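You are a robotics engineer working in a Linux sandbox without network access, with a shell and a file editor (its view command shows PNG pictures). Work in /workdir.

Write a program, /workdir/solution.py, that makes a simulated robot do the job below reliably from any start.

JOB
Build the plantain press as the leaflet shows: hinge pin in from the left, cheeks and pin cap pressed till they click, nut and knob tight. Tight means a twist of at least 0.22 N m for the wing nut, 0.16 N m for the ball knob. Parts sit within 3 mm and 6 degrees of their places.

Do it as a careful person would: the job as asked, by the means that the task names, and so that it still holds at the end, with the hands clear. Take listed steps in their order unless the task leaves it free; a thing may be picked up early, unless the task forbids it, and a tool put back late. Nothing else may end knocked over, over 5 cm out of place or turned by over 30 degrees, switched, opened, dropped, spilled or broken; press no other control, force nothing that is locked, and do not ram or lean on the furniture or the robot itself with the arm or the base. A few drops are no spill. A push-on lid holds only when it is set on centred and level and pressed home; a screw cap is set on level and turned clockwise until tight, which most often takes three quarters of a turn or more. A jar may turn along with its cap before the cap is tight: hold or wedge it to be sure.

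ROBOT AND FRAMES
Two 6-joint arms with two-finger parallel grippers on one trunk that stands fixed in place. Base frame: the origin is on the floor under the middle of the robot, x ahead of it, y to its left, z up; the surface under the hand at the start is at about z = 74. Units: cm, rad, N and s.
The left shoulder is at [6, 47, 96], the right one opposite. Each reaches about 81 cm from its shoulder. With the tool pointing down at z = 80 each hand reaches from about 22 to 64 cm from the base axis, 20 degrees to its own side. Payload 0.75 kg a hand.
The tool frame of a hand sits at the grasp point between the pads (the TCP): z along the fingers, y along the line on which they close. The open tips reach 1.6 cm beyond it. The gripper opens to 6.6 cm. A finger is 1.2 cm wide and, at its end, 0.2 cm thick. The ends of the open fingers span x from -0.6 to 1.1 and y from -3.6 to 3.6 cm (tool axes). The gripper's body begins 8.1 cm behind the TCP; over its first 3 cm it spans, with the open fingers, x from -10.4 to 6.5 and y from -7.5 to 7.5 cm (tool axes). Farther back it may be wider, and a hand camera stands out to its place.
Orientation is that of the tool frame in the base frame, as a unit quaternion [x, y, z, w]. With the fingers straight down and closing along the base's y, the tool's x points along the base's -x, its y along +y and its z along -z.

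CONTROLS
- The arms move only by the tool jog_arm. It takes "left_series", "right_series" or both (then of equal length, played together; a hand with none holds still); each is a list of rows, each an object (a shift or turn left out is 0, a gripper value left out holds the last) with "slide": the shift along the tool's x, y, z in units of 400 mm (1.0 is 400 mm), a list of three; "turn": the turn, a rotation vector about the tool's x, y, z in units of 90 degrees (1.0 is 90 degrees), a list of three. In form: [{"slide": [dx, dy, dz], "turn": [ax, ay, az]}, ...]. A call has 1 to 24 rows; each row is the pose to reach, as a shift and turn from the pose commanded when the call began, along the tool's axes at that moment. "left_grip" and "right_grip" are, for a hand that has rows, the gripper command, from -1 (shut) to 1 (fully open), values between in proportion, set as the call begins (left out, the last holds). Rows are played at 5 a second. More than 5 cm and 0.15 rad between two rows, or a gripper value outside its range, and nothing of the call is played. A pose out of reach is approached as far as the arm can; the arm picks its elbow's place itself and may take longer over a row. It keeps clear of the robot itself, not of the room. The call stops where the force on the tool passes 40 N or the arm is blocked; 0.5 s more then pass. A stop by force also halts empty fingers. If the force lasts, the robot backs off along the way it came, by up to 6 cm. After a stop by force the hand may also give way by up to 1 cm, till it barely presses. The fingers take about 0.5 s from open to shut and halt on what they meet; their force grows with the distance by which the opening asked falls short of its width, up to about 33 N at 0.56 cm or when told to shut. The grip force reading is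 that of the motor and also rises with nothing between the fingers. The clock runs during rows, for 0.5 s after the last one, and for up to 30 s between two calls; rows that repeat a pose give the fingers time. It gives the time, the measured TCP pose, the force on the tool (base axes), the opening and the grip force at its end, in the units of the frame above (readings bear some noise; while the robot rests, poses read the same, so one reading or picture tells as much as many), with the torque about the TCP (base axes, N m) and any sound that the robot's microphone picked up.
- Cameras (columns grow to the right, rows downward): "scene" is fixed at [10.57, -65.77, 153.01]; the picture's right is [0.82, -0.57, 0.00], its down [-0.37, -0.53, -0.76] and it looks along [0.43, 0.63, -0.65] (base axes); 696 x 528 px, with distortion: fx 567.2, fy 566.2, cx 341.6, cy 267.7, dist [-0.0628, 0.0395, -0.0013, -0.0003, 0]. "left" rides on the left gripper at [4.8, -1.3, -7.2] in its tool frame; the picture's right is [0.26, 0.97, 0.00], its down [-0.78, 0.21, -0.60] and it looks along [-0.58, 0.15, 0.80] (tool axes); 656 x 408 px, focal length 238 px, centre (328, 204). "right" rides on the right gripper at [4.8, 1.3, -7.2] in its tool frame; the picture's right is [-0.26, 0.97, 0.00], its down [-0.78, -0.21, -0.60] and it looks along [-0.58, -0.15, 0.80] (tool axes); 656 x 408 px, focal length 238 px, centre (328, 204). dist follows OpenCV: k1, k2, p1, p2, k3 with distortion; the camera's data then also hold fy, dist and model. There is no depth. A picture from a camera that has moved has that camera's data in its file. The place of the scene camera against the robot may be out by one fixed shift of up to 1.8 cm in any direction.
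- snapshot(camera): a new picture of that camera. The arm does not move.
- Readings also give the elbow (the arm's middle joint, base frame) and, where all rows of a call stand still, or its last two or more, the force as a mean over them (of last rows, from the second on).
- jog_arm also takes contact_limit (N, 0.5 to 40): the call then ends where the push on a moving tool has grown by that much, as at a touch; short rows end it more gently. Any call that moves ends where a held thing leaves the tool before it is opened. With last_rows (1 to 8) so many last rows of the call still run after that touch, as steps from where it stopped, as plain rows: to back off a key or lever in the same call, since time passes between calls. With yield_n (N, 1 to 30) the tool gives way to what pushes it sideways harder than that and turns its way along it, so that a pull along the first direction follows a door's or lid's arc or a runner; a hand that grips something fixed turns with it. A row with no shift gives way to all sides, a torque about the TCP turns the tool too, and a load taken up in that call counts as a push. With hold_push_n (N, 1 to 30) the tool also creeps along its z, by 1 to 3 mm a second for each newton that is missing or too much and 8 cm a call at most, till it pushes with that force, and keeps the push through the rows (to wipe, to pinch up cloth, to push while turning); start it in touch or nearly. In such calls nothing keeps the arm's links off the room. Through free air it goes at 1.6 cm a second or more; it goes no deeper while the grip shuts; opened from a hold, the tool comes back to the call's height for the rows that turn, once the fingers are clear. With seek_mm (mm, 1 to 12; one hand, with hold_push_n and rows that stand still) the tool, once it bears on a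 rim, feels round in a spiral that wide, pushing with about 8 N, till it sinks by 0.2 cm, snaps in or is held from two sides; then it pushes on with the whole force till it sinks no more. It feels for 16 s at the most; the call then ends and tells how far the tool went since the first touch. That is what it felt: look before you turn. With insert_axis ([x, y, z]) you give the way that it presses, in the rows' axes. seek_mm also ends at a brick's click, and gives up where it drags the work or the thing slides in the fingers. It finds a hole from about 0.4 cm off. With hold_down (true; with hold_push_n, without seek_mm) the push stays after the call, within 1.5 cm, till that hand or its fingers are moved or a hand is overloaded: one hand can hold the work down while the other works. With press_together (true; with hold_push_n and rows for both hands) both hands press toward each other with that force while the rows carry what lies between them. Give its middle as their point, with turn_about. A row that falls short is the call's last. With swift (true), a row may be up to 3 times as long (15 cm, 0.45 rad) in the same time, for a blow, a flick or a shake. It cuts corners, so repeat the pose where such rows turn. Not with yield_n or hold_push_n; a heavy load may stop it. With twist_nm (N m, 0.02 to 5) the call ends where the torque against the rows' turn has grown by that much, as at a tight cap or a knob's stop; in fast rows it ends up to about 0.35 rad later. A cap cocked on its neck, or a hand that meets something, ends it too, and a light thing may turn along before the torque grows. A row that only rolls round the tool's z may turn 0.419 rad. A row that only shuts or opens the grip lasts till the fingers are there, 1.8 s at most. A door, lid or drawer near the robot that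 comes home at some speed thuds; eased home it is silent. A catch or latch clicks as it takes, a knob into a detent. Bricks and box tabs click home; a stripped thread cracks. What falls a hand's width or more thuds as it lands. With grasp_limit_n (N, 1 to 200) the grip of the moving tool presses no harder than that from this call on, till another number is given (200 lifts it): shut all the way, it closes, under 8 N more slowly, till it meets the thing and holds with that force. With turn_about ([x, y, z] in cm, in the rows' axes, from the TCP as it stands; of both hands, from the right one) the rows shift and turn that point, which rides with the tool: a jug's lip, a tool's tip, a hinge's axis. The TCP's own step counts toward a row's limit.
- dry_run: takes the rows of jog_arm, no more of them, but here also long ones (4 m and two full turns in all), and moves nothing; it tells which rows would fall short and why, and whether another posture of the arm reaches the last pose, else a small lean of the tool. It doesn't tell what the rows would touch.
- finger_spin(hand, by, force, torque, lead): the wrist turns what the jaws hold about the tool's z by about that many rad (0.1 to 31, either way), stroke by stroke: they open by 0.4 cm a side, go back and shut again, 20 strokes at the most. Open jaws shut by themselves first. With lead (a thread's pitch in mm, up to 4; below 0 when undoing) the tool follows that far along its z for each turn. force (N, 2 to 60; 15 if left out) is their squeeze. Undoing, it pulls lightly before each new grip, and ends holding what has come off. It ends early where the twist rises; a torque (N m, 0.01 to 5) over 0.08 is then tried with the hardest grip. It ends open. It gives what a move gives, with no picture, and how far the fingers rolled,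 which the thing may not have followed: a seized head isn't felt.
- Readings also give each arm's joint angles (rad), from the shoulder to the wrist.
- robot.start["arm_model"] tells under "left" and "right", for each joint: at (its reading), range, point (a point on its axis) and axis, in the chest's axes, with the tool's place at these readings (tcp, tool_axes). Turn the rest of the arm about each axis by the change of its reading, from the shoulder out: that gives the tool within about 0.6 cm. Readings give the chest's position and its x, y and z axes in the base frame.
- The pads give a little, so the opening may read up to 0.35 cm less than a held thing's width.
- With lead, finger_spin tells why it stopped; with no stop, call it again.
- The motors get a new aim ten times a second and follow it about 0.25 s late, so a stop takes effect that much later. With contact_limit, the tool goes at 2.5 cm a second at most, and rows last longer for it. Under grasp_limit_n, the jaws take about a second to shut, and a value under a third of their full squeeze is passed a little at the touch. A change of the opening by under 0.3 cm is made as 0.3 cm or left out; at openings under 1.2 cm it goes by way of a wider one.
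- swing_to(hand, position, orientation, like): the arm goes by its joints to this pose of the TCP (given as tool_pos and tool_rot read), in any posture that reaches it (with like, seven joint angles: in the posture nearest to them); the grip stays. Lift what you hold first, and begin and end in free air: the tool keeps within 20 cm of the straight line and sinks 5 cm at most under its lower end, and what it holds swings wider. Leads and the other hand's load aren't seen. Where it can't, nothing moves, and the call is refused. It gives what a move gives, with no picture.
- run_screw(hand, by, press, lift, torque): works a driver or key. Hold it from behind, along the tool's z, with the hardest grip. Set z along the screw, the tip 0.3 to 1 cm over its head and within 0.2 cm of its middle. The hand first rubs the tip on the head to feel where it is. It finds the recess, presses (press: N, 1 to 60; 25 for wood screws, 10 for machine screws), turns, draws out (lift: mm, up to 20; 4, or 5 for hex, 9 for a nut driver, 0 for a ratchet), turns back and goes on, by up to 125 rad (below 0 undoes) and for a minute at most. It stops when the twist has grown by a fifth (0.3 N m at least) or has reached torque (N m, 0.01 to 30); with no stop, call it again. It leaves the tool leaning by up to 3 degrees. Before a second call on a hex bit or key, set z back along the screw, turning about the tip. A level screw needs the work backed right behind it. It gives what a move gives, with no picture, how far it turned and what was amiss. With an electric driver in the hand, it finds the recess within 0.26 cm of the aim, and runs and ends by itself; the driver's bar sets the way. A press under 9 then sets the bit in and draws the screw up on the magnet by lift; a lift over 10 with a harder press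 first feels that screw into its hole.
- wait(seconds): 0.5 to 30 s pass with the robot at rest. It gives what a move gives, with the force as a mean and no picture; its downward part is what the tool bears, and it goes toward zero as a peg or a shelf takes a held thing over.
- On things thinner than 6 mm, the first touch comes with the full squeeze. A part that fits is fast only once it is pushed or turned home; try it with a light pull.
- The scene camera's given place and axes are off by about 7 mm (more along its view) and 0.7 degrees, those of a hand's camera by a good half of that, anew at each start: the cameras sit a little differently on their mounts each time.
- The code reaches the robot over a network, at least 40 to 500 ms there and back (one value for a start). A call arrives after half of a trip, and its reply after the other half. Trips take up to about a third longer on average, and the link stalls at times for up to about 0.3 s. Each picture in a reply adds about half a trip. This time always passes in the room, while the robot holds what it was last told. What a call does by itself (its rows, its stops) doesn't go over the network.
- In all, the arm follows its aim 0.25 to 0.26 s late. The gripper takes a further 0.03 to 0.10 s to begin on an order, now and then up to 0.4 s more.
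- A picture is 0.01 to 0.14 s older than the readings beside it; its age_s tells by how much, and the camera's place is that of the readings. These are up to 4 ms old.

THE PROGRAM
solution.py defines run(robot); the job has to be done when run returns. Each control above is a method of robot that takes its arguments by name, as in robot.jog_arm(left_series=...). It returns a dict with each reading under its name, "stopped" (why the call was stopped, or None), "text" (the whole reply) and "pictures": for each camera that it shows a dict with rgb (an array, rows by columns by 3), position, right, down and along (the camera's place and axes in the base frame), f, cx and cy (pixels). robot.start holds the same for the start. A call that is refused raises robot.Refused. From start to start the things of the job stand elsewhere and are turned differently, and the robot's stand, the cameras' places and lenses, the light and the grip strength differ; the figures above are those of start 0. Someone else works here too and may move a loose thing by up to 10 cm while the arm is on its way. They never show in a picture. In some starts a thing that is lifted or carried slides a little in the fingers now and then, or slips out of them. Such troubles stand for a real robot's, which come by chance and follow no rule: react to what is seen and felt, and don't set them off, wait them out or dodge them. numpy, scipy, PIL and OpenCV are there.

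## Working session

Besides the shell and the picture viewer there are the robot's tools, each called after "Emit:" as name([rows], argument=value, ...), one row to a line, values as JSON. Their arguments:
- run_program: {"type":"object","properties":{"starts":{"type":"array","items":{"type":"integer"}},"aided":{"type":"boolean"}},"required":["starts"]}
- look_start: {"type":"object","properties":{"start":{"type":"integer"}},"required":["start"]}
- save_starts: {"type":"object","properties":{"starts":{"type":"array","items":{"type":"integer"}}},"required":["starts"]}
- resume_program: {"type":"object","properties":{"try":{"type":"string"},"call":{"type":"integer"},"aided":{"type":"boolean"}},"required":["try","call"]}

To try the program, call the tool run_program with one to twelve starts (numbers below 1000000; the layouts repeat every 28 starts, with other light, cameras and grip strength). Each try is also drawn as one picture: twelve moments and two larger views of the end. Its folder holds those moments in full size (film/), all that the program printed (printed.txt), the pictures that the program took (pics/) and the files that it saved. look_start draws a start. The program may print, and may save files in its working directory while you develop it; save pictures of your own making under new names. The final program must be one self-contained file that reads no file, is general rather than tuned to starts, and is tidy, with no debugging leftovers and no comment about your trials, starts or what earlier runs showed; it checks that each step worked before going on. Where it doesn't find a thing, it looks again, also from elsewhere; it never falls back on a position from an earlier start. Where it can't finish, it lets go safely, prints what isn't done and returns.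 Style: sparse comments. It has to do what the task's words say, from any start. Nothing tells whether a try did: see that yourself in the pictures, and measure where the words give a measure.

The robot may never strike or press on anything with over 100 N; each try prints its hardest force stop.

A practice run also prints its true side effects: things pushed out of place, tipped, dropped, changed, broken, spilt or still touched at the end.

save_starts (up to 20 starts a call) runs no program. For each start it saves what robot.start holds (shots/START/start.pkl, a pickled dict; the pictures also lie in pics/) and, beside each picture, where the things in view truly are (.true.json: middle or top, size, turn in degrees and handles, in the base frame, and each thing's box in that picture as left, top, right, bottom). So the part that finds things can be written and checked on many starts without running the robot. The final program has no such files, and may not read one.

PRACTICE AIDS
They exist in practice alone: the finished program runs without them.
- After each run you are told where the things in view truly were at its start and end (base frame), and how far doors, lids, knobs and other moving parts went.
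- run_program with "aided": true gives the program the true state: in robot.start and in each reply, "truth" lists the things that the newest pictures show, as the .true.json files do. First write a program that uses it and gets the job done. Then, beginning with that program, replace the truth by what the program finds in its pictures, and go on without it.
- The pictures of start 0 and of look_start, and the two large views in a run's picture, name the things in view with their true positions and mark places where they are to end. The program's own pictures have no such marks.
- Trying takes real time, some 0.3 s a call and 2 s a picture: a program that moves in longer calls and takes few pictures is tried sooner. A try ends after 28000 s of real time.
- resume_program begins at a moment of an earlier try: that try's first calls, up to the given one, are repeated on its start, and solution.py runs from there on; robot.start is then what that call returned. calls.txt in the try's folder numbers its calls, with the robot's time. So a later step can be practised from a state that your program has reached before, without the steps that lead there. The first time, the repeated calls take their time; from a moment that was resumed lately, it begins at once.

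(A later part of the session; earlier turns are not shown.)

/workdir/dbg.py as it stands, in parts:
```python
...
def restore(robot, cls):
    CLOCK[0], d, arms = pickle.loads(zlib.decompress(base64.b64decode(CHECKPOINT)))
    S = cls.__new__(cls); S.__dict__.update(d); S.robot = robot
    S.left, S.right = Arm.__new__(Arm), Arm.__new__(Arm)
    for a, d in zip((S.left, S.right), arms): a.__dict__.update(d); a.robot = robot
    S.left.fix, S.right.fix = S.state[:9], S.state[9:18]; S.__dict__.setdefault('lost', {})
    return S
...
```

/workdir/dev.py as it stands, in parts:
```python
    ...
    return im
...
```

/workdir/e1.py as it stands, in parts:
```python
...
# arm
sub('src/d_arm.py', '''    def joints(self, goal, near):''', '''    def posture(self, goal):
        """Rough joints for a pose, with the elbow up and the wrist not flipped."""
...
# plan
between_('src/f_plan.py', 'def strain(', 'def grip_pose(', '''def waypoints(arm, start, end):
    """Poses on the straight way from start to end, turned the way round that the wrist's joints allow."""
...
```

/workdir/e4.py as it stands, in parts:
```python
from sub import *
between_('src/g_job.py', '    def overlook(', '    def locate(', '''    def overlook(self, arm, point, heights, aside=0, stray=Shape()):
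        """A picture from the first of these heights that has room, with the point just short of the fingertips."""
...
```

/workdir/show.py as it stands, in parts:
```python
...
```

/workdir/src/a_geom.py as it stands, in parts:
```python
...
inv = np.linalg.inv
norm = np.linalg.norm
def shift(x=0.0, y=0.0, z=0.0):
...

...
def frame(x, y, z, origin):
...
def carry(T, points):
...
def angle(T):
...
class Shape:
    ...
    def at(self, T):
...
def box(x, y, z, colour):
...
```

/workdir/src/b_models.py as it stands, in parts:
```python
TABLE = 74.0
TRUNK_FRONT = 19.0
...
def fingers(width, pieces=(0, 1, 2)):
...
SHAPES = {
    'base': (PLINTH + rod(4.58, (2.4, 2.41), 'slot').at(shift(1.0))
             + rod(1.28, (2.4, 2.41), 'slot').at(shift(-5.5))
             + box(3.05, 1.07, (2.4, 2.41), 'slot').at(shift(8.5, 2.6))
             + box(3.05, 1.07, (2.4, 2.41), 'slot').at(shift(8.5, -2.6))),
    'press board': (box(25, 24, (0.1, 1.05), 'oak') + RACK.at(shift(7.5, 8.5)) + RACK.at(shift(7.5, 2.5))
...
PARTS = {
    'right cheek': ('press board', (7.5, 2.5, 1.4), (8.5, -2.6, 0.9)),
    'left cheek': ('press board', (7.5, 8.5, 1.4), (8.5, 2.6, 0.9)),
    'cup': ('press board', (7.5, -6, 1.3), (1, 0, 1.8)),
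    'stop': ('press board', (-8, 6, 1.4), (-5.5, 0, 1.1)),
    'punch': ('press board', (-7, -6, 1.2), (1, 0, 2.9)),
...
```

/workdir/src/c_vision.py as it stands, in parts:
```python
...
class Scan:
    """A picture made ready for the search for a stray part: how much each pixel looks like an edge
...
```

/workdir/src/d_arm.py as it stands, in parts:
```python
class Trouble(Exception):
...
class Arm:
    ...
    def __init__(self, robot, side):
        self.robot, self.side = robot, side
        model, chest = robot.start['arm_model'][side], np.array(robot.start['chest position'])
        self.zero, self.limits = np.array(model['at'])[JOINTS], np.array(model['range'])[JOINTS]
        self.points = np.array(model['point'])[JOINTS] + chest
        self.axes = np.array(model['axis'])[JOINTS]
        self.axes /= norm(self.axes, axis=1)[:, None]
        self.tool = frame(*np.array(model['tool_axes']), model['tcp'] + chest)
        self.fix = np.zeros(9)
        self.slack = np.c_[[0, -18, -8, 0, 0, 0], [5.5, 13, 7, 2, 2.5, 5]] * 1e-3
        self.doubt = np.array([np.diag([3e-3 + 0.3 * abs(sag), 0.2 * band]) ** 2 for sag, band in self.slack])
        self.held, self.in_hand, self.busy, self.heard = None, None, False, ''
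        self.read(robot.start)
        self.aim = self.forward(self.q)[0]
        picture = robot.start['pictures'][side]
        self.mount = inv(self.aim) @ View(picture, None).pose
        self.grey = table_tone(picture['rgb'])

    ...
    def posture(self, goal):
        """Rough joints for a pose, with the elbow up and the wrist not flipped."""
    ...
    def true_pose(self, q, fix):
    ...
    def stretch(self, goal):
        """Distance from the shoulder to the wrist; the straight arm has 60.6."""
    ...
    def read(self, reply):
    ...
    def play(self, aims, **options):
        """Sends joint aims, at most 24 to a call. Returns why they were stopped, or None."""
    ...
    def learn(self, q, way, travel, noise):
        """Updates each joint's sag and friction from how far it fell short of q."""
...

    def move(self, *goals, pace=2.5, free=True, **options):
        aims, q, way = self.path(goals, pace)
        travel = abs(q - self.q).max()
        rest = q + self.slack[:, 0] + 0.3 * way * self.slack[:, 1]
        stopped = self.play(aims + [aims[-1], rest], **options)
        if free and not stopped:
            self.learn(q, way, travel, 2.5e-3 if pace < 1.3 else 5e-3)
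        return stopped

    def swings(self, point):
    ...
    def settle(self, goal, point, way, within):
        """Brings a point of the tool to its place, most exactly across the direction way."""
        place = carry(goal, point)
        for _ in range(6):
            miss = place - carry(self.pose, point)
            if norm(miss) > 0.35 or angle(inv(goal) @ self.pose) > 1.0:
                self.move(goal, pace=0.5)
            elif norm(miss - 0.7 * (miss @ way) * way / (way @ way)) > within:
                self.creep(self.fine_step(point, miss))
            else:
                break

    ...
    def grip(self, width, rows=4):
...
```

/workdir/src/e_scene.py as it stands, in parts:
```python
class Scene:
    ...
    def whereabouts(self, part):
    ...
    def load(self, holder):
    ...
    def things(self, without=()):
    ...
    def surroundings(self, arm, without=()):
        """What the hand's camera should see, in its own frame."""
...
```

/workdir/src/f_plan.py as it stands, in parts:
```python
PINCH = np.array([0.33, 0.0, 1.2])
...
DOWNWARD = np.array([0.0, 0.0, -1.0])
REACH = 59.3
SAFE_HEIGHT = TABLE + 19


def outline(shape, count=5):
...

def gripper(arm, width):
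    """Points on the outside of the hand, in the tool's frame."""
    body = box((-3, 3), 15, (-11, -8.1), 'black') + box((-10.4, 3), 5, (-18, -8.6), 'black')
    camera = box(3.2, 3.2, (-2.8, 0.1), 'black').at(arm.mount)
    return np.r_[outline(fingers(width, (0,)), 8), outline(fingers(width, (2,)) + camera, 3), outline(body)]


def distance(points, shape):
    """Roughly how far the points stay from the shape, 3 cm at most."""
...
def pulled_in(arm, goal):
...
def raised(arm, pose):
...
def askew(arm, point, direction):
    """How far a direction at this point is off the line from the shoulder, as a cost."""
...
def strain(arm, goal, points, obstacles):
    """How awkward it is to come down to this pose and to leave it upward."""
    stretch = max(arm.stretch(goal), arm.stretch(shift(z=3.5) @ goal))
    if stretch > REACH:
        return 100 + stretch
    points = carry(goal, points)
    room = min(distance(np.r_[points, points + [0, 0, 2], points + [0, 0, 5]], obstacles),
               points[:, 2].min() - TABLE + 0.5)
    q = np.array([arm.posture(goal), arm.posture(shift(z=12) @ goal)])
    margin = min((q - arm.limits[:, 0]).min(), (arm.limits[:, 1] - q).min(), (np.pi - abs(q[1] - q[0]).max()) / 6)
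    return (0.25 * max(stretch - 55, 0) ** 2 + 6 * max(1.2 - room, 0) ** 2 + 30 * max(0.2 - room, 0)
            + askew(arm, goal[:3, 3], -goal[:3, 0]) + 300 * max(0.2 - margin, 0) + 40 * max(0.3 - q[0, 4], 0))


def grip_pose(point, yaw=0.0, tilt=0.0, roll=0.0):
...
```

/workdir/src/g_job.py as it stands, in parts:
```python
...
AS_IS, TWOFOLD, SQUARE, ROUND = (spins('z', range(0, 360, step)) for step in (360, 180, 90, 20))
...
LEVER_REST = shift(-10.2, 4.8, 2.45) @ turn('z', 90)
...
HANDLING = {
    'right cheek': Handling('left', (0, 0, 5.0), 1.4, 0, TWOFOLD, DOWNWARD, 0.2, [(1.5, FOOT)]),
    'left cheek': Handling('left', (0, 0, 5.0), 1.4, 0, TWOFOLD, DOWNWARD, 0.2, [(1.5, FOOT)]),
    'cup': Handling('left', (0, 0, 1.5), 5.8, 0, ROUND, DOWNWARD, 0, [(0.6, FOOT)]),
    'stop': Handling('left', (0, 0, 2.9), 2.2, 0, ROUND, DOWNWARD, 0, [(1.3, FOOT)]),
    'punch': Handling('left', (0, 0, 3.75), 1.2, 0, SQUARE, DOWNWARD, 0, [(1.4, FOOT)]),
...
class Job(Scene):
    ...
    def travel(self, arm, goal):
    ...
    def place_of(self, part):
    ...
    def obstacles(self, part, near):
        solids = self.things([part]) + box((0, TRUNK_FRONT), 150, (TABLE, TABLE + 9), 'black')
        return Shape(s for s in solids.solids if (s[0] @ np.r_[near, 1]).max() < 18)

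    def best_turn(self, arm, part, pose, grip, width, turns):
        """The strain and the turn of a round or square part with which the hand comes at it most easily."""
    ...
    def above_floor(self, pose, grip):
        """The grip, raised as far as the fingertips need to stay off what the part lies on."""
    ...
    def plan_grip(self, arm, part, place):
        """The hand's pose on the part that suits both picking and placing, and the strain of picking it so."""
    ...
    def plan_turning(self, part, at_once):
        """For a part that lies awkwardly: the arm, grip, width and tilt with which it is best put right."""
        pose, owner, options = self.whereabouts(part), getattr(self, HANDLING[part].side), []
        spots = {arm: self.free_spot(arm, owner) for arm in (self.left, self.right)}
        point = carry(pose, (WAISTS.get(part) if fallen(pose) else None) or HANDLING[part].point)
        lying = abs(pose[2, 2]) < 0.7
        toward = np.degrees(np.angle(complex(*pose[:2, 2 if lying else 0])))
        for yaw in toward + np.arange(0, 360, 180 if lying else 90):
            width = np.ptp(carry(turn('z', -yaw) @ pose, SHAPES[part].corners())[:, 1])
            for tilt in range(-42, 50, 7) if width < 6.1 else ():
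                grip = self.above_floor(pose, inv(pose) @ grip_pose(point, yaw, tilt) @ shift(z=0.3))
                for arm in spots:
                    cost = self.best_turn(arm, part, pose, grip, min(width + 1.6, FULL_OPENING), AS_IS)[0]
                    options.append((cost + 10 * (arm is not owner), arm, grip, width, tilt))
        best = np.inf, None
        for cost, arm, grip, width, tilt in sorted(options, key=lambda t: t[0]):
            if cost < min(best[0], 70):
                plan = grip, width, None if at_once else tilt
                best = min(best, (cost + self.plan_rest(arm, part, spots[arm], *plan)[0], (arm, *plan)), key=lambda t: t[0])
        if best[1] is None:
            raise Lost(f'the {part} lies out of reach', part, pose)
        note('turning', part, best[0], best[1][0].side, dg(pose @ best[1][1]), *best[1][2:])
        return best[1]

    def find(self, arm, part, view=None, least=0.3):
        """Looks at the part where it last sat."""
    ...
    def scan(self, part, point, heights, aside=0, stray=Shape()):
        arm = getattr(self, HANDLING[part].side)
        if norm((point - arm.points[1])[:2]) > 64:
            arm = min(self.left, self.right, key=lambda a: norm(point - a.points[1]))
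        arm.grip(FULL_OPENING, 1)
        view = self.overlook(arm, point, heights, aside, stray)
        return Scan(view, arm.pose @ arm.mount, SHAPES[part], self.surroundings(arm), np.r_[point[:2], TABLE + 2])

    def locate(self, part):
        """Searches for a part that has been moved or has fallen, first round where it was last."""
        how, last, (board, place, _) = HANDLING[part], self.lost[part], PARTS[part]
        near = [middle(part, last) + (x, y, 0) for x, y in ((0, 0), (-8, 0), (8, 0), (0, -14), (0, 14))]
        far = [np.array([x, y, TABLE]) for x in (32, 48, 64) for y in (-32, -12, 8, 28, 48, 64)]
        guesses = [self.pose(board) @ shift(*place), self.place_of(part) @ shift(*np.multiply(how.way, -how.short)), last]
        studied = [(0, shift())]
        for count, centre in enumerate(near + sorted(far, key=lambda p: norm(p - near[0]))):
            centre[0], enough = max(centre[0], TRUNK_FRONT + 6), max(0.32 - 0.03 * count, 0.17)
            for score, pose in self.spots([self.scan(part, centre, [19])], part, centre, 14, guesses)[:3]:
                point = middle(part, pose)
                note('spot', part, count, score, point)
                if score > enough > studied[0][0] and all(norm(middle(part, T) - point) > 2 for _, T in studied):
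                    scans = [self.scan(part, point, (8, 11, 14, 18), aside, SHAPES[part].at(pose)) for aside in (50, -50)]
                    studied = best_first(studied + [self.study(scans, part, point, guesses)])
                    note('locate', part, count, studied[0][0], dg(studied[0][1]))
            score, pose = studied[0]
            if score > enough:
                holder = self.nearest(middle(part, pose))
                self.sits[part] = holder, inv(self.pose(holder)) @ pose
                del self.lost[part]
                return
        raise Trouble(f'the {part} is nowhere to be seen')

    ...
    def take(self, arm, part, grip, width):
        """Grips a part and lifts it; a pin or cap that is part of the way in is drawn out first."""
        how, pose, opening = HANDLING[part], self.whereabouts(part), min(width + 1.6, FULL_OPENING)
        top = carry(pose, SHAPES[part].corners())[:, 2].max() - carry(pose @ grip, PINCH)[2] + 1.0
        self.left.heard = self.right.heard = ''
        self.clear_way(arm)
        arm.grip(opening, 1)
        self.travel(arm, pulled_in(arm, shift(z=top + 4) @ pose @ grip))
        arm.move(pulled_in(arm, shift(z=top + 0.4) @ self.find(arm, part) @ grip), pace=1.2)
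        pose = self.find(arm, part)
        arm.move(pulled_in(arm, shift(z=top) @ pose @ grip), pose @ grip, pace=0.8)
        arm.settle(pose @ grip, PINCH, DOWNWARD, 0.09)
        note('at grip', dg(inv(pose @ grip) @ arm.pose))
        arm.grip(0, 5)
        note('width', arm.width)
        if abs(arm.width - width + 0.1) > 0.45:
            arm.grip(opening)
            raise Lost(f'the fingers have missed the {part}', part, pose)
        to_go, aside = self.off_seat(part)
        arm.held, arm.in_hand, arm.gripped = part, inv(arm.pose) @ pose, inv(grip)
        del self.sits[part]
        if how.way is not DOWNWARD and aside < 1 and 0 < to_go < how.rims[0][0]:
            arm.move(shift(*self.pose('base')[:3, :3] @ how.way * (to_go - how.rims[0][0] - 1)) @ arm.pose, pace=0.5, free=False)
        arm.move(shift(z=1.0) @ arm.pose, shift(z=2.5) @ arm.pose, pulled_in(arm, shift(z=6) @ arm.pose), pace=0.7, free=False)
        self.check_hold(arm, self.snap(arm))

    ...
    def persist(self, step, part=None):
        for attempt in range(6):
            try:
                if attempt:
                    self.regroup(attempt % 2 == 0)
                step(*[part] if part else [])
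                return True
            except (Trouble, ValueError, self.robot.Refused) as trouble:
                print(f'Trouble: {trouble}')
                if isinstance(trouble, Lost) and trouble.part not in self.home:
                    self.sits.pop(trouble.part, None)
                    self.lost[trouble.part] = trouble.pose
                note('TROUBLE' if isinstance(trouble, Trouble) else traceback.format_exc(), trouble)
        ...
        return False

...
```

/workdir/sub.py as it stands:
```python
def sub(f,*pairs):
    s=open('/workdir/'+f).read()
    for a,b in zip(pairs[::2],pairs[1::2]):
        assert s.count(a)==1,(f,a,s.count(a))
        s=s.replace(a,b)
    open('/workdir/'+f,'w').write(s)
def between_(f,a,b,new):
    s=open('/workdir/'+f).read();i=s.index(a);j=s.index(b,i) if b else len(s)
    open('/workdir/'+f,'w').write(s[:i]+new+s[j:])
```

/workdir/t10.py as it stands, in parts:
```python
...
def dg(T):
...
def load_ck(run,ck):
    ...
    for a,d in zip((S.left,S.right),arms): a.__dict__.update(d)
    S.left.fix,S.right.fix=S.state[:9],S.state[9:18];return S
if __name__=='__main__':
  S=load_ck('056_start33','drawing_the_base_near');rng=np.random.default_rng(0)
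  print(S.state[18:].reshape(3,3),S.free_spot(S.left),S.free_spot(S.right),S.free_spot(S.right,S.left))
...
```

```bash
cd /workdir && cat > q1.py <<'E'
exec(open('/workdir/t10.py').read().split("if __name__")[0])
L=pickle.load(open('runs/061_start2/log.pkl','rb'));S=load_ck('061_start2','ready')
for l in L:
    if l['call'] in (72,73,74,75,125,126,127,128,580,581,582,583,584,585,592,593,594,595,596,597):
        a=getattr(S,l['side']);T=a.true_pose(l['q'],a.fix);G=a.true_pose(l['aims'][-1],a.fix)
        print(l['call'],l['side'],'w',l['raw'][l['side']+'_width'],'at',T[:3,3].round(1),'z',T[:3,2].round(2),'x',T[:3,0].round(2),'goal',G[:3,3].round(1),l['force'],l['stopped'] and 1)
print(S.state[18:].reshape(3,3))
E
python3 q1.py; grep -n "^\[5[789][0-9] " runs/061_start2/notes.txt | grep -v 'look\|search' | cut -c1-200 | head -20
```

```text
72 left w 3.0 at [54.2 16.3 82. ] z [-0.  0. -1.] x [-0.13  0.99  0.  ] goal [54.7 16.  83.5] [ 0.  -0.1  0.3] None
74 left w 3.0 at [52.6 17.5 88.4] z [ 0.27 -0.09 -0.96] x [-0.91  0.29 -0.29] goal [52.7 17.2 89.5] [ 1.7 -2.1 -0.2] None
125 left w 4.51 at [33.9 21.5 82. ] z [-0.  0. -1.] x [0.03 1.   0.  ] goal [34.3 21.2 82.7] [ 1.  -1.   0.4] None
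127 left w 4.51 at [34.3 22.  88.3] z [ 0.27  0.06 -0.96] x [-0.94 -0.18 -0.28] goal [34.5 21.7 88.8] [ 0.4 -1.2 -0.9] None
581 left w 6.61 at [30.1 61.7 93.3] z [ 0.01  0.01 -1.  ] x [-0.84 -0.54 -0.01] goal [30.4 61.8 93.9] [ 0.4  0.5 -0.5] None
584 left w 6.61 at [32.7 73.6 92.7] z [ 0.01 -0.   -1.  ] x [ 0.13 -0.99  0.  ] goal [31.2 76.2 82.5] [-1.5 -1.7 -1.4] 1
593 left w 6.61 at [45.3 61.9 92.9] z [-0.02 -0.   -1.  ] x [-0.93 -0.38  0.02] goal [45.8 62.  93.8] [-1.3 -0.6  0.2] None
596 left w 6.61 at [36.2 73.6 84. ] z [ 0. -0. -1.] x [ 0.02 -1.    0.  ] goal [35.2 75.3 82.6] [-1.  -1.   0.4] 1
[[ 37.37   6.62  -9.21]
 [ 56.27  35.7  -19.82]
 [ 58.09 -14.61   2.81]]
402:[571 2146s v148] spot nut 17 0.15 [43.22 38.75 75.26]
403:[571 2146s v148] spot nut 17 0.12 [42.27 40.16 75.8 ]
404:[571 2146s v148] spot nut 17 0.1 [57.72 -9.38 75.72]
406:[574 2164s v149] spot nut 18 0.28 [57.25 42.   77.  ]
407:[574 2164s v149] spot nut 18 0.13 [57.   39.75 77.  ]
408:[574 2164s v149] spot nut 18 0.11 [54.75 49.5  75.8 ]
410:[577 2183s v150] spot nut 19 0.23 [58.18 42.52 77.38]
411:[577 2183s v150] spot nut 19 0.2 [57.13 39.95 77.38]
412:[577 2183s v150] spot nut 19 0.14 [70.25 43.25 76.07]
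414:[580 2202s v151] spot nut 20 0.17 [31.06 75.22 75.45]
415:[583 2222s v151]  ROBOT jog_arm ['stopped in row 8 (left hand): the force on the tool passed its limit at 47 N (the readings are from after the stop)']
422:[589 2234s v153] study -0.30 [0.1 0.1 1. ] -0.09 [-1.   0.1 -0.1] -0.21 [-0.9 -0.3 -0. ] -0.36 [0.2 0.  1. ] -0.37 [-0.3  0.9 -0.1] -0.19 [ 1.   0.1 -0. ]
423:[589 2234s v153] locate nut 20 0.17 [ 20.54   1.8   75.37 -91.32 -91.13 -47.21]
424:[589 2234s v153] spot nut 20 0.14 [19.75 74.14 75.32]
425:[589 2234s v153] spot nut 20 0.12 [39.31 73.47 76.03]
427:[592 2253s v154] spot nut 21 0.21 [34.93 74.33 75.45]
428:[595 2274s v154]  ROBOT jog_arm ['stopped in row 13 (left hand): the force on the tool passed its limit at 40 N (the readings are from after the stop)']
```

View /workdir/start0/pics/000_scene.png

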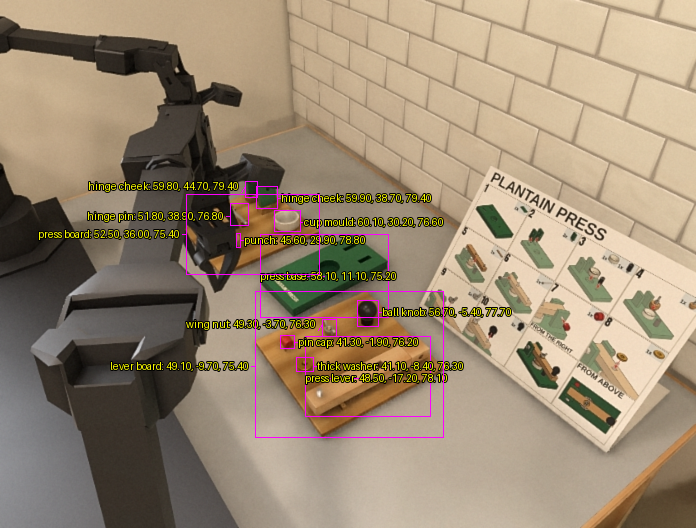

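```bash
cd /workdir && python3 show.py 061_start2 1 None 150 151 152 154 && ls runs/061_start2 | head -30
```

```text
calls.txt
ck_dropped_nut.pkl
ck_dropped_pin.pkl
ck_dropped_punch.pkl
ck_dropped_right_cheek.pkl
ck_got_right_cheek.pkl
ck_in_right_cheek.pkl
ck_ready.pkl
ck_trouble_nut_0.pkl
ck_trouble_nut_1.pkl
ck_trouble_nut_2.pkl
ck_trouble_nut_3.pkl
ck_trouble_nut_4.pkl
ck_trouble_nut_5.pkl
ck_trouble_right_cheek_0.pkl
ck_trouble_right_cheek_1.pkl
film
film.png
fits.pkl
log.pkl
notes.txt
pics
printed.txt
solution.py
```

View /workdir/v/a.png

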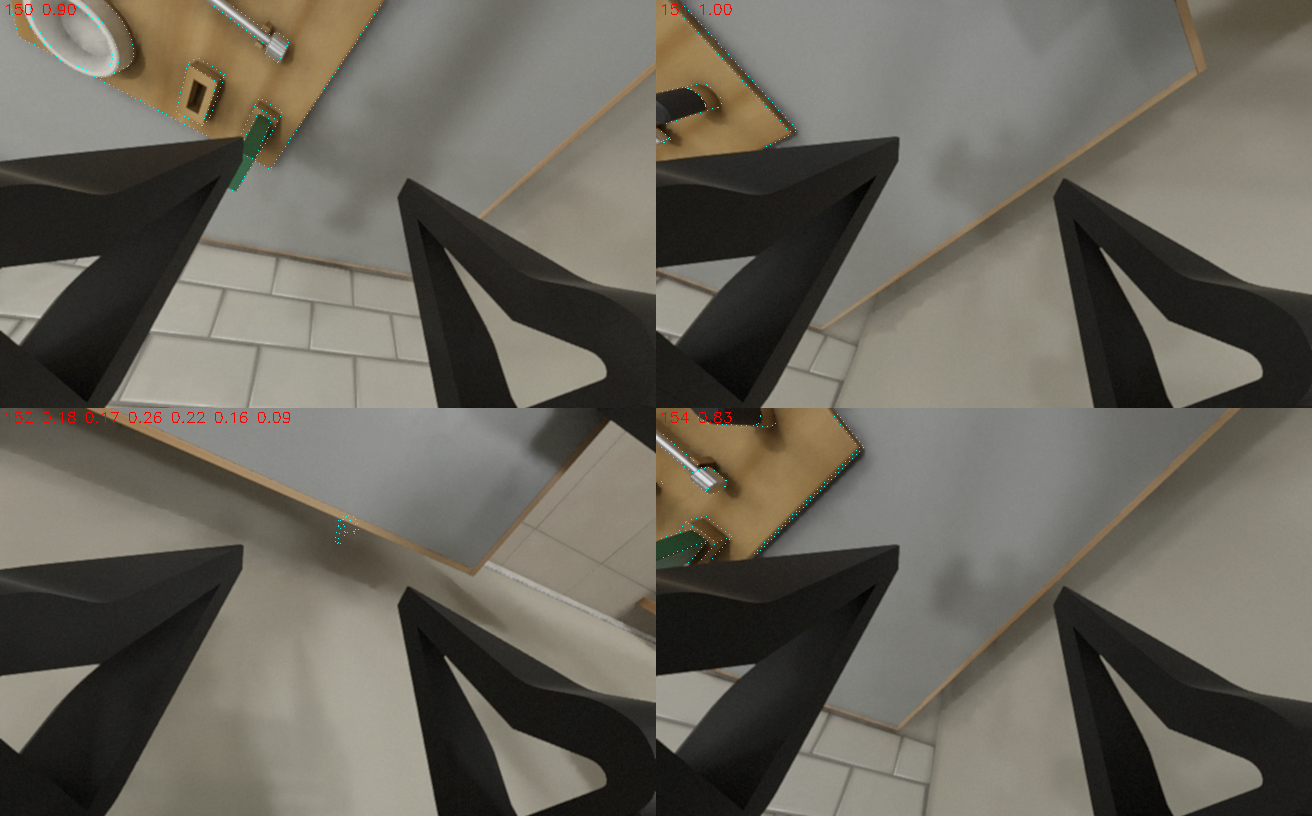

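```bash
cd /workdir && cp -r src src_bak061 && cat > p1.py <<'E'
from sub import *
sub('src/f_plan.py',
'''def gripper(arm, width):
    """Points on the outside of the hand, in the tool's frame."""
    body = box((-3, 3), 15, (-11, -8.1), 'black') + box((-10.4, 3), 5, (-18, -8.6), 'black')
    camera = box(3.2, 3.2, (-2.8, 0.1), 'black').at(arm.mount)
    return np.r_[outline(fingers(width, (0,)), 8), outline(fingers(width, (2,)) + camera, 3), outline(body)]
''','''def skin(*spans):
    """Points all over the faces of a box."""
    points = np.stack(np.meshgrid(*[np.linspace(a, b, int((b - a) / 1.6) + 2) for a, b in spans]), -1).reshape(-1, 3)
    return points[(points[..., None] == spans).any((1, 2))]


def gripper(arm, width):
    """Points on the outside of the hand, in the tool's frame."""
    return np.r_[outline(fingers(width, (0,)), 8), outline(fingers(width, (2,)), 3),
                 skin((-3, 3), (-7.5, 7.5), (-11, -8.1)), skin((-10.4, -3), (-2.5, 2.5), (-15, -8.4)),
                 carry(arm.mount, skin((-1.6, 1.6), (-1.6, 1.6), (-2.8, 0.1)))]
''',
"+ 30 * max(0.2 - room, 0)\n","+ 100 * max(0.1 - room, 0)\n",
'''    return (0.25 * max(stretch - 55, 0) ** 2''','''    snags = sum(norm((goal - T)[:3, 3]) < 5 and angle(inv(T) @ goal) < 18 for T in arm.snags)
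    return (40 * snags + 0.25 * max(stretch - 55, 0) ** 2''',
"SAFE_HEIGHT = TABLE + 19\n","SAFE_HEIGHT = TABLE + 19\nROOM = box((0, TRUNK_FRONT), 150, (TABLE, TABLE + 9), 'black') + box((0, 95), (76, 90), (TABLE, TABLE + 60), 'white')\n")
sub('src/d_arm.py',
"self.held, self.in_hand, self.busy, self.heard = None, None, False, ''","self.held, self.in_hand, self.gripped, self.busy, self.heard, self.snags = None, None, None, False, '', []",
'''        if free and not stopped:
            self.learn(q, way, travel, 2.5e-3 if pace < 1.3 else 5e-3)
        return stopped
''','''        if free and stopped:
            raise Trouble(f'the {self.side} hand has met something')
        if free:
            self.learn(q, way, travel, 2.5e-3 if pace < 1.3 else 5e-3)
''',
'''    def move(self, *goals, pace=2.5, free=True, **options):
''','''    def move(self, *goals, pace=2.5, free=True):
        """Goes through the goals at pace cm to a row; free means that nothing should be touched."""
''',"self.play(aims + [aims[-1], rest], **options)","self.play(aims + [aims[-1], rest])",
'''        for _ in range(6):
            miss = place - carry(self.pose, point)
''','''        for attempt in range(6):
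            miss = place - carry(self.pose, point)
            if attempt and norm(miss) > 1.0:
                raise Trouble(f'the {self.side} hand is held up')
''')
sub('src/g_job.py',
"self.things([part]) + box((0, TRUNK_FRONT), 150, (TABLE, TABLE + 9), 'black')","self.things([part]) + ROOM",
"180 if lying else 90):","180 if lying else 30 if HANDLING[part].turns is ROUND else 90):",
'''        return Scan(view, arm.pose @ arm.mount, SHAPES[part], self.surroundings(arm), np.r_[point[:2], TABLE + 2])
''','''        camera, others = arm.pose @ arm.mount, self.surroundings(arm)
        arm.move(raised(arm, arm.pose))
        return Scan(view, camera, SHAPES[part], others, np.r_[point[:2], TABLE + 2])
''',
"for x in (32, 48, 64) for y in (-32, -12, 8, 28, 48, 64)]","for x in (32, 46, 60) for y in (-30, -9, 13, 35, 56)]",
"centre[0], enough = max(centre[0], TRUNK_FRONT + 6), max(0.32 - 0.03 * count, 0.17)",
"centre[:2], enough = np.clip(centre[:2], (25, -30), (68, 56)), max(0.32 - 0.03 * count, 0.17)",
'''        arm.grip(opening, 1)
        self.travel(arm, pulled_in(arm, shift(z=top + 4) @ pose @ grip))
        arm.move(pulled_in(arm, shift(z=top + 0.4) @ self.find(arm, part) @ grip), pace=1.2)
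        pose = self.find(arm, part)
        arm.move(pulled_in(arm, shift(z=top) @ pose @ grip), pose @ grip, pace=0.8)
        arm.settle(pose @ grip, PINCH, DOWNWARD, 0.09)
''','''        arm.grip(opening, 1)
        arm.snags.append(pose @ grip)
        self.travel(arm, pulled_in(arm, shift(z=top + 4) @ pose @ grip))
        arm.move(pulled_in(arm, shift(z=top + 0.4) @ self.find(arm, part) @ grip), pace=1.2)
        pose = self.find(arm, part)
        arm.move(pulled_in(arm, shift(z=top) @ pose @ grip), pose @ grip, pace=0.8)
        arm.settle(pose @ grip, PINCH, DOWNWARD, 0.09)
''')
E
python3 p1.py; grep -n "arm.move(.*:$\|= arm.move\|if arm.move\|\.move(.*_n\b" src/*.py
```

```text
(no output)
```

```bash
cd /workdir && cat > p2.py <<'E'
from sub import *
sub('src/g_job.py',
"        arm.snags.append(pose @ grip)\n","",
'''        arm.move(pulled_in(arm, shift(z=top) @ pose @ grip), pose @ grip, pace=0.8)
        arm.settle(pose @ grip, PINCH, DOWNWARD, 0.09)
''','''        try:
            arm.move(pulled_in(arm, shift(z=top) @ pose @ grip), pose @ grip, pace=0.8)
            arm.settle(pose @ grip, PINCH, DOWNWARD, 0.09)
        except Trouble:
            arm.snags.append(pose @ grip)
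            raise
''')
sub('t10.py',"S.left.fix,S.right.fix=S.state[:9],S.state[9:18];return S","S.left.fix,S.right.fix=S.state[:9],S.state[9:18];S.left.snags=[];S.right.snags=[];S.__dict__.setdefault('lost',{});return S")
sub('dbg.py',"S.__dict__.setdefault('lost', {})","S.__dict__.setdefault('lost', {}); [a.__dict__.setdefault('snags', []) for a in (S.left, S.right)]")
E
python3 p2.py; cat > q2.py <<'E'
exec(open('/workdir/t10.py').read().split("if __name__")[0])
# nominal plans on all layouts
import re
def note(*a): N.append(a)
rows=[]
for run in sorted(glob.glob('runs/056_*')+glob.glob('runs/060_*')):
    name=run.split('/')[1];out=[];t=time.time()
    prev='drawing_the_base_near'
    for part in PARTS:
        try: S=load_ck(name,prev)
        except IndexError: break
        prev=part.replace(' ','_');N=[]
        a=getattr(S,HANDLING[part].side)
        if part not in S.sits: continue
        if part=='lever': S.plan_grip(S.right,part,S.pose('base')@LEVER_REST)
        else: S.plan_grip(a,part,S.place_of(part))
        out.append('%s %.0f/%d/%.0f'%(part[:5],*N[0][2:]))
    print(name,' | '.join(out),'%.0fs'%(time.time()-t),flush=True)
print(len(gripper(S.left,3)))
E
python3 q2.py; grep -h " grip " runs/060_start36/notes.txt runs/060_start41/notes.txt | grep -v "at grip"
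```

```text
056_start16 right 0/8/0 | left  0/0/0 | cup 0/12/3 | stop 0/0/0 | punch 0/0/0 | lever 0/28/5 | pin 1/20/6 | cap 1/20/4 | washe 1/24/48 | nut 3/32/5 | knob 0/24/0 4s
056_start25 right 0/12/0 | left  0/0/0 | cup 0/0/3 | stop 0/0/0 | punch 0/0/0 | lever 0/24/4 | pin 2/20/6 | cap 1/20/4 | washe 1/20/45 | nut 3/24/5 | knob 0/16/0 5s
056_start26 right 0/4/0 | left  0/0/0 | cup 0/0/3 | stop 0/0/0 | punch 0/0/0 | lever 0/28/5 | pin 1/20/6 | cap 2/20/5 | washe 1/24/48 | nut 4/32/5 | knob 0/24/0 5s
056_start27 right 0/16/0 | left  0/0/0 | cup 0/0/3 | stop 0/0/0 | punch 0/0/0 | lever 0/20/4 | pin 2/20/6 | cap 1/20/6 | washe 1/40/39 | nut 3/20/4 | knob 0/28/0 5s
056_start28 right 0/4/0 | left  0/4/0 | cup 0/8/3 | stop 0/0/0 | punch 0/0/0 | lever 0/28/5 | pin 1/20/6 | cap 1/20/4 | washe 1/44/41 | nut 3/28/5 | knob 0/28/0 5s
056_start29 right 0/12/0 | left  0/4/0 | cup 0/12/3 | stop 0/0/0 | punch 0/0/0 | lever 0/20/4 | pin 1/20/6 | cap 1/20/5 | washe 1/44/35 | nut 3/28/4 | knob 0/32/0 4s
056_start30 right 0/20/0 | left  0/16/0 | cup 0/12/3 | stop 0/0/0 | punch 0/0/0 | lever 0/24/4 | pin 2/20/6 | cap 1/20/6 | washe 1/16/42 | nut 40/44/5 | knob 0/44/0 4s
056_start31 right 0/40/0 | left  0/32/0 | cup 20/44/5 | stop 0/0/0 | punch 0/16/0 | lever 0/20/4 | pin 1/20/6 | cap 2/20/6 | washe 1/36/34 | nut 5/24/4 | knob 0/28/0 4s
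056_start32 right 0/8/0 | left  0/12/0 | cup 0/8/3 | stop 0/0/0 | punch 0/0/0 | lever 0/32/5 | pin 2/20/6 | cap 1/20/6 | washe 1/24/47 | nut 4/36/5 | knob 0/36/0 5s
056_start33 right 0/20/0 | left  0/12/0 | cup 0/24/4 | stop 0/0/0 | punch 0/0/0 2s
056_start34 right 0/16/0 | left  0/4/0 | cup 0/4/3 | stop 0/0/0 | punch 0/0/0 | lever 0/24/4 | pin 1/20/6 | cap 1/20/5 | washe 1/44/28 | nut 3/20/4 | knob 0/24/0 6s
056_start35 right 0/16/0 | left  0/12/0 | cup 0/24/4 | stop 0/0/0 | punch 0/0/0 | lever 0/20/4 | pin 1/20/6 2s
060_start36 right 0/12/0 | left  0/0/0 | cup 0/0/3 | stop 0/0/0 | punch 0/0/0 | lever 0/24/4 | pin 1/20/6 | cap 1/20/4 | washe 1/40/40 | nut 25/40/5 | knob 0/40/0 5s
060_start37 right 0/16/0 | left  0/12/0 | cup 0/24/4 | stop 0/0/0 | punch 0/0/0 | lever 1/28/5 | pin 1/20/6 | cap 1/20/4 | washe 1/20/45 | nut 3/24/5 | knob 0/24/0 4s
060_start38 right 0/12/0 | left  0/0/0 | cup 0/8/3 | stop 0/0/0 | punch 0/0/0 | lever 0/24/4 | pin 1/20/6 | cap 2/20/5 | washe 1/44/43 | nut 4/28/5 | knob 0/28/0 4s
060_start39 right 0/8/1 | left  0/4/0 | cup 0/12/3 | stop 0/0/0 | punch 0/0/0 | lever 0/24/5 | pin 1/20/6 | cap 1/20/6 | washe 1/44/39 | nut 13/44/5 | knob 0/40/0 4s
060_start40 right 0/16/0 | left  0/8/0 | cup 0/0/2 | stop 0/0/0 | punch 0/0/0 | lever 0/24/4 | pin 2/20/6 | cap 1/20/5 | washe 1/16/42 | nut 35/44/5 | knob 0/44/0 4s
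060_start41 right 0/8/0 | left  0/0/0 | cup 0/0/2 | stop 0/0/0 | punch 0/0/0 | lever 0/28/5 | pin 1/20/6 | cap 1/20/6 | washe 1/20/45 | nut 4/32/5 | knob 0/36/0 4s
060_start42 right 0/4/0 | left  0/0/0 | cup 0/0/3 | stop 0/0/0 | punch 0/0/0 | lever 0/28/5 | pin 1/20/6 | cap 1/20/5 | washe 1/20/45 | nut 3/24/5 | knob 0/20/0 5s
060_start43 right 0/12/0 | left  0/16/0 | cup 0/8/3 | stop 0/0/0 | punch 0/0/0 | lever 0/24/5 | pin 2/20/6 | cap 1/20/5 | washe 1/20/45 | nut 3/24/5 | knob 0/24/0 5s
658
[42 84s v16] grip right cheek 0.05 12 0.44
[75 145s v26] grip left cheek 0.01 0 0.38
[108 206s v36] grip cup 0.0 0 2.53
[135 256s v45] grip stop 0.0 0 0.0
[162 308s v54] grip punch 0.22 0 0.3
[342 838s v105] grip punch 0.17 0 0.31
[379 914s v115] grip lever 0.12 24 4.5
[400 958s v122] grip lever 8.81 0 3.68
[442 1041s v135] grip pin 1.24 20 5.68
[483 1116s v148] grip cap 1.25 20 3.77
[522 1194s v159] grip washer 1.32 40 23.41
[555 1258s v168] grip nut 24.68 40 4.95
[669 1485s v181] grip knob 0.29 40 0.02
[691 1542s v185] grip knob 0.04 40 0.02
[36 55s v13] grip right cheek 0.08 8 0.44
[74 111s v23] grip left cheek 0.04 0 0.33
[114 172s v34] grip cup 0.02 0 2.49
[145 219s v43] grip stop 0.0 0 0.01
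[178 271s v53] grip punch 0.29 0 0.35
[215 336s v63] grip lever 0.29 24 4.8
[236 375s v70] grip lever 8.11 0 3.62
[275 438s v83] grip pin 1.08 20 5.73
[323 511s v97] grip cap 1.01 20 5.88
[374 595s v110] grip washer 0.87 24 25.9
[403 644s v119] grip nut 3.77 32 4.63
[518 831s v132] grip knob 0.05 36 0.01
```

```bash
cd /workdir && for r in 060_start40 060_start36 060_start39 056_start30; do echo == $r; grep -A14 " grip nut" runs/$r/notes.txt | grep -v 'look\|spot\|search' | cut -c1-200; done; grep -A8 " grip cup" runs/056_start31/notes.txt | grep -v 'look\|spot\|search'; grep -l turning runs/060*/notes.txt
```

```text
== 060_start40
[391 664s v122] grip nut 34.79 44 5.1
[391 664s v122] turning nut 8.89 right [ 56.28  -7.62  76.89  -2.78 130.98   1.27] 3.96 49
[395 673s v123] find nut 0.52 [-0.09 -0.01  0.01 -0.05 -0.03  0.12]
[397 676s v124] find nut 0.42 [-0.16  0.01  0.02 -0.11 -0.08  0.57]
[399 679s v124] at grip [-0.08 -0.03  0.01  0.14  0.18  0.48]
[400 681s v124] width 3.74
[402 685s v125] hold 0.65 7 3.74 [-0.   -0.02 -0.06 -0.44 -1.36  0.62]
[402 685s v125] rest nut 3.05 [ 27.97 -16.    74.01   0.55   0.66  99.92] [  28.03  -16.39   75.67 -108.78   91.28   48.02]
[406 697s v126] hold 0.65 7 3.74 [-0.02 -0.01 -0.15  0.14 -4.16 -0.3 ]
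[409 704s v126] put [ 0.25 -0.32  0.22 -0.55 -0.48  0.25] [-2.2 -2.8  7.1]
[415 716s v127] scan 0.86 [ 28.4 -15.7  74.2] 0.74 [ 28.5 -15.7  74. ] 0.41 [20.2 -3.5 74.9] 0.47 [ 28.7 -15.6  76.1] 0.34 [19.7 -3.1 76.1] 0.48 [ 28.8 -15.6  76. ]
--
[417 730s v128] grip nut 4.15 24 4.21
[422 746s v129] find nut 0.7 [ -6.91 -23.66  -8.49   2.15   5.58 103.45]
[424 749s v130] find nut 0.66 [ -6.92 -23.63  -8.5    2.02   5.48 103.  ]
[425 752s v130] at grip [ 0.07  0.03  0.06 -0.2  -0.04  0.28]
[426 753s v130] width 1.69
[428 757s v131] hold 0.78 7 1.68 [-0.08  0.   -0.05  0.11  1.51  0.12]
[428 757s v131] checkpoint got nut
[431 768s v132] hold 0.77 7 1.68 [-0.07 -0.   -0.01  0.31  2.52 -0.01]
[431 768s v132] find punch 0.95 [-0.04 -0.04 -0.   -0.03 -0.05  0.42]
[433 771s v133] hold 0.71 7 1.68 [-0.09 -0.    0.02  0.14  0.49  0.07]
== 060_start36
[555 1258s v168] grip nut 24.68 40 4.95
[559 1269s v169] find nut 0.79 [0.04 0.02 0.   0.02 0.1  0.22]
[561 1272s v170] find nut 0.53 [0.07 0.01 0.   0.1  0.15 0.4 ]
[563 1276s v170] at grip [-0.02  0.03 -0.08 -0.11 -0.08  0.14]
[564 1278s v170] width 1.69
[566 1282s v171] hold 0.82 7 1.69 [-0.   -0.01  0.1  -0.02 -1.05  0.05]
[566 1282s v171] checkpoint got nut
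[568 1288s v172] hold 0.72 7 1.69 [-0.   -0.01  0.09  0.   -1.04 -0.01]
[568 1288s v172] find punch 0.97 [-0.08 -0.05 -0.   -0.02 -0.07  0.02]
[570 1292s v173] hold 0.86 7 1.69 [-0.   -0.01  0.12 -0.09 -0.48  0.07]
== 060_start39
[368 754s v117] grip nut 12.91 44 5.06
[372 765s v118] find nut 0.79 [ 0.04  0.02 -0.   -0.04  0.06 -0.09]
[374 768s v119] find nut 0.51 [ 0.05  0.01 -0.01 -0.06  0.1   0.18]
[376 773s v119] at grip [-0.03  0.01 -0.06  0.38 -0.05  0.36]
[377 775s v119] width 1.71
[379 779s v120] hold 0.78 7 1.71 [ 0.01 -0.01  0.06 -0.51  0.41 -0.26]
[379 779s v120] checkpoint got nut
[381 785s v121] hold 0.75 7 1.71 [-0.   -0.02  0.1  -0.32 -0.73 -0.09]
[381 785s v121] find punch 0.71 [ -0.07  -0.01   0.    -0.01  -0.06 -89.97]
[383 789s v122] hold 0.83 7 1.71 [-0.   -0.01  0.1  -0.35 -0.8  -0.1 ]
== 056_start30
[395 723s v122] grip nut 40 6.38 4.93
[398 731s v123] find nut 0.8 [ 0.03  0.03  0.    0.    0.08 -0.  ]
[400 733s v124] find nut 0.6 [ 0.06  0.   -0.01 -0.03  0.09  0.45]
[401 736s v124] at grip [ 0.    0.02 -0.01  0.18  0.11 -0.01]
[402 738s v124] width 1.69
[404 741s v125] hold 0.87 7 1.69 [-0.01 -0.01 -0.02 -0.06 -0.53  0.31]
[404 741s v125] checkpoint got nut
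[406 747s v126] hold 0.79 7 1.69 [ 0.02 -0.01 -0.06  0.02  2.46 -0.1 ]
[406 747s v126] find punch 0.85 [-0.02 -0.03 -0.   -0.   -0.04  0.59]
[408 750s v127] hold 0.83 7 1.69 [ 0.04  0.   -0.08  0.07  3.02 -0.12]
[175 323s v56] grip cup 40 1.89 4.52
[179 332s v57] find cup 0.88 [-0.06  0.03  0.03 -0.03 -0.08  0.16]
[181 335s v58] find cup 0.88 [-0.2  -0.13  0.05  0.65  0.03  0.05]
[183 340s v58] at grip [-0.05  0.   -0.05 -0.13  0.24  0.74]
[184 341s v58] width 5.64
[186 345s v59] hold 0.63 7 5.64 [ 0.07  0.02  0.01  0.02  0.23 -0.04]
[186 345s v59] checkpoint got cup
runs/060_start36/notes.txt
runs/060_start40/notes.txt
```

```bash
cd /workdir && cat > q3.py <<'E'
exec(open('/workdir/t10.py').read().split("if __name__")[0])
for name,prev,part in (('056_start30','washer','nut'),('060_start40','washer','nut'),('060_start36','washer','nut'),('060_start39','washer','nut'),('056_start31','left_cheek','cup')):
    S=load_ck(name,prev);arm=getattr(S,HANDLING[part].side);how=HANDLING[part];pose=S.whereabouts(part);print(name,dg(pose))
    for tilt in range(32,57,4):
        grip=S.above_floor(pose,grip_pose(how.point,how.yaw,tilt));w=min(how.width+1.6,6.6)
        c,T=S.best_turn(arm,part,pose,grip,w,how.turns);goal=pose@T@grip
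        pts=carry(goal,gripper(arm,w));room=distance(np.r_[pts,pts+[0,0,2],pts+[0,0,5]],S.obstacles(part,pose[:3,3]))
        q=np.array([arm.posture(goal), arm.posture(shift(z=12) @ goal)])
        print('  ',tilt,'%.1f'%c,'stretch %.1f %.1f'%(arm.stretch(goal),arm.stretch(shift(z=3.5)@goal)),'room %.2f'%room,'askew %.1f'%askew(arm, goal[:3, 3], -goal[:3, 0]),q.round(2).tolist())
print(arm.limits)
E
python3 q3.py
```

```text
056_start30 [58.3 -9.1 75.2  0.   0.   0.6]
   32 52.7 stretch 59.0 59.0 room 0.46 askew 0.6 [[0.48, 1.17, 0.66, 0.56, 1.1, -1.31], [0.48, 1.04, 0.52, 0.51, 1.34, -1.16]]
   36 45.8 stretch 58.4 58.4 room 0.45 askew 0.6 [[0.46, 1.15, 0.73, 0.65, 1.06, -1.4], [0.46, 0.99, 0.64, 0.59, 1.26, -1.24]]
   40 41.9 stretch 58.0 57.9 room 0.43 askew 0.6 [[0.44, 1.14, 0.79, 0.75, 1.03, -1.48], [0.44, 0.96, 0.72, 0.68, 1.21, -1.31]]
   44 40.3 stretch 57.6 57.4 room 0.42 askew 0.6 [[0.42, 1.14, 0.83, 0.85, 1.01, -1.57], [0.42, 0.95, 0.79, 0.77, 1.17, -1.39]]
   48 40.8 stretch 57.3 57.1 room 0.42 askew 0.6 [[0.4, 1.14, 0.86, 0.95, 1.0, -1.66], [0.4, 0.93, 0.85, 0.86, 1.14, -1.47]]
   52 43.0 stretch 57.0 56.7 room 0.41 askew 0.6 [[0.39, 1.15, 0.89, 1.05, 1.01, -1.75], [0.39, 0.93, 0.9, 0.95, 1.12, -1.55]]
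   56 50.0 stretch 56.9 56.5 room 0.12 askew 0.6 [[0.37, 1.16, 0.9, 1.14, 1.02, -1.83], [0.37, 0.93, 0.94, 1.05, 1.11, -1.63]]
060_start40 [56.7 -7.6 75.2  0.   0.   2.4]
   32 45.1 stretch 58.6 58.6 room 0.46 askew 0.6 [[0.51, 1.15, 0.71, 0.57, 1.08, -1.33], [0.51, 1.01, 0.59, 0.51, 1.31, -1.18]]
   36 39.2 stretch 58.1 58.0 room 0.45 askew 0.6 [[0.49, 1.13, 0.77, 0.66, 1.04, -1.41], [0.49, 0.97, 0.69, 0.59, 1.24, -1.25]]
   40 35.9 stretch 57.7 57.5 room 0.43 askew 0.6 [[0.47, 1.12, 0.82, 0.76, 1.01, -1.5], [0.47, 0.94, 0.77, 0.68, 1.19, -1.33]]
   44 34.8 stretch 57.3 57.1 room 0.42 askew 0.6 [[0.45, 1.12, 0.86, 0.86, 1.0, -1.59], [0.45, 0.93, 0.83, 0.77, 1.15, -1.4]]
   48 35.6 stretch 57.0 56.7 room 0.42 askew 0.6 [[0.44, 1.12, 0.89, 0.96, 0.99, -1.68], [0.44, 0.92, 0.89, 0.86, 1.13, -1.48]]
   52 38.0 stretch 56.8 56.4 room 0.41 askew 0.6 [[0.42, 1.13, 0.92, 1.06, 1.0, -1.76], [0.42, 0.91, 0.93, 0.96, 1.11, -1.56]]
   56 49.4 stretch 56.6 56.2 room 0.07 askew 0.6 [[0.4, 1.15, 0.93, 1.15, 1.01, -1.84], [0.4, 0.91, 0.97, 1.05, 1.1, -1.64]]
060_start36 [53.4 -4.8 75.2  0.   0.   6.2]
   32 31.4 stretch 58.0 58.0 room 0.46 askew 0.6 [[0.57, 1.11, 0.8, 0.58, 1.05, -1.35], [0.57, 0.95, 0.69, 0.52, 1.27, -1.21]]
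   36 26.9 stretch 57.5 57.4 room 0.45 askew 0.6 [[0.55, 1.09, 0.85, 0.68, 1.01, -1.44], [0.55, 0.92, 0.77, 0.6, 1.21, -1.28]]
   40 24.7 stretch 57.0 56.9 room 0.43 askew 0.6 [[0.53, 1.09, 0.9, 0.78, 0.99, -1.53], [0.53, 0.9, 0.84, 0.69, 1.16, -1.35]]
   44 24.4 stretch 56.7 56.5 room 0.42 askew 0.6 [[0.52, 1.09, 0.93, 0.88, 0.98, -1.62], [0.52, 0.89, 0.9, 0.78, 1.13, -1.43]]
   48 25.7 stretch 56.3 56.1 room 0.42 askew 0.6 [[0.5, 1.09, 0.96, 0.98, 0.98, -1.71], [0.5, 0.88, 0.95, 0.88, 1.11, -1.51]]
   52 28.7 stretch 56.1 55.8 room 0.41 askew 0.6 [[0.48, 1.1, 0.98, 1.08, 0.99, -1.8], [0.48, 0.88, 0.99, 0.97, 1.09, -1.59]]
   56 56.3 stretch 55.9 55.6 room -0.07 askew 0.6 [[0.47, 1.12, 0.99, 1.17, 1.0, -1.88], [0.47, 0.88, 1.03, 1.07, 1.09, -1.67]]
060_start39 [54.2 -4.3 75.2  0.   0.  -1.4]
   32 24.4 stretch 57.6 57.6 room 0.46 askew 0.5 [[0.58, 1.08, 0.84, 0.56, 0.95, -1.23], [0.58, 0.93, 0.74, 0.49, 1.18, -1.08]]
   36 18.2 stretch 57.0 56.9 room 0.45 askew 0.5 [[0.57, 1.07, 0.91, 0.67, 0.91, -1.33], [0.57, 0.89, 0.83, 0.58, 1.1, -1.16]]
   40 14.5 stretch 56.4 56.2 room 0.43 askew 0.5 [[0.55, 1.06, 0.96, 0.78, 0.87, -1.44], [0.55, 0.87, 0.91, 0.67, 1.05, -1.25]]
   44 12.9 stretch 55.8 55.6 room 0.42 askew 0.5 [[0.53, 1.05, 1.01, 0.9, 0.85, -1.55], [0.53, 0.85, 0.98, 0.77, 1.0, -1.34]]
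   48 13.2 stretch 55.4 55.1 room 0.42 askew 0.5 [[0.52, 1.05, 1.04, 1.02, 0.84, -1.67], [0.52, 0.84, 1.03, 0.88, 0.97, -1.44]]
   52 15.3 stretch 55.0 54.7 room 0.41 askew 0.5 [[0.5, 1.06, 1.07, 1.14, 0.85, -1.78], [0.5, 0.83, 1.08, 0.99, 0.95, -1.54]]
   56 21.6 stretch 54.7 54.3 room 0.15 askew 0.5 [[0.49, 1.07, 1.09, 1.25, 0.86, -1.89], [0.49, 0.83, 1.12, 1.1, 0.94, -1.64]]
056_start31 [75.1 31.3 75.3  0.   0.  18.6]
   32 160.1 stretch 60.1 60.1 room 1.21 askew 0.0 [[0.2, 1.26, 0.47, 0.12, 0.87, -0.23], [0.2, 1.19, 0.2, 0.1, 1.2, -0.19]]
   36 46.9 stretch 58.9 58.9 room 1.20 askew 0.0 [[0.19, 1.17, 0.68, 0.17, 0.68, -0.28], [0.19, 1.03, 0.54, 0.13, 0.95, -0.22]]
   40 29.4 stretch 57.7 57.7 room 1.18 askew 0.0 [[0.19, 1.11, 0.81, 0.23, 0.54, -0.34], [0.19, 0.95, 0.74, 0.17, 0.78, -0.26]]
   44 20.3 stretch 56.7 56.6 room 0.59 askew 0.0 [[0.18, 1.08, 0.92, 0.34, 0.41, -0.45], [0.18, 0.89, 0.87, 0.22, 0.63, -0.32]]
   48 36.3 stretch 55.9 55.7 room -0.04 askew 0.0 [[0.28, 1.06, 0.99, -0.62, 0.33, 0.77], [0.28, 0.86, 0.97, -0.38, 0.53, 0.51]]
   52 29.4 stretch 54.9 54.7 room 0.00 askew 0.0 [[0.18, 1.05, 1.07, 0.88, 0.2, -0.99], [0.18, 0.83, 1.07, 0.43, 0.38, -0.52]]
   56 36.2 stretch 54.4 54.0 room -0.06 askew 0.0 [[0.29, 1.05, 1.11, -1.47, 0.22, 1.62], [0.29, 0.82, 1.13, -0.76, 0.32, 0.88]]
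[[-3.05  3.05]
 [-1.82  1.22]
 [ 0.03  3.11]
 [-3.05  3.05]
 [-1.83  2.2 ]
 [-3.05  3.05]]
```

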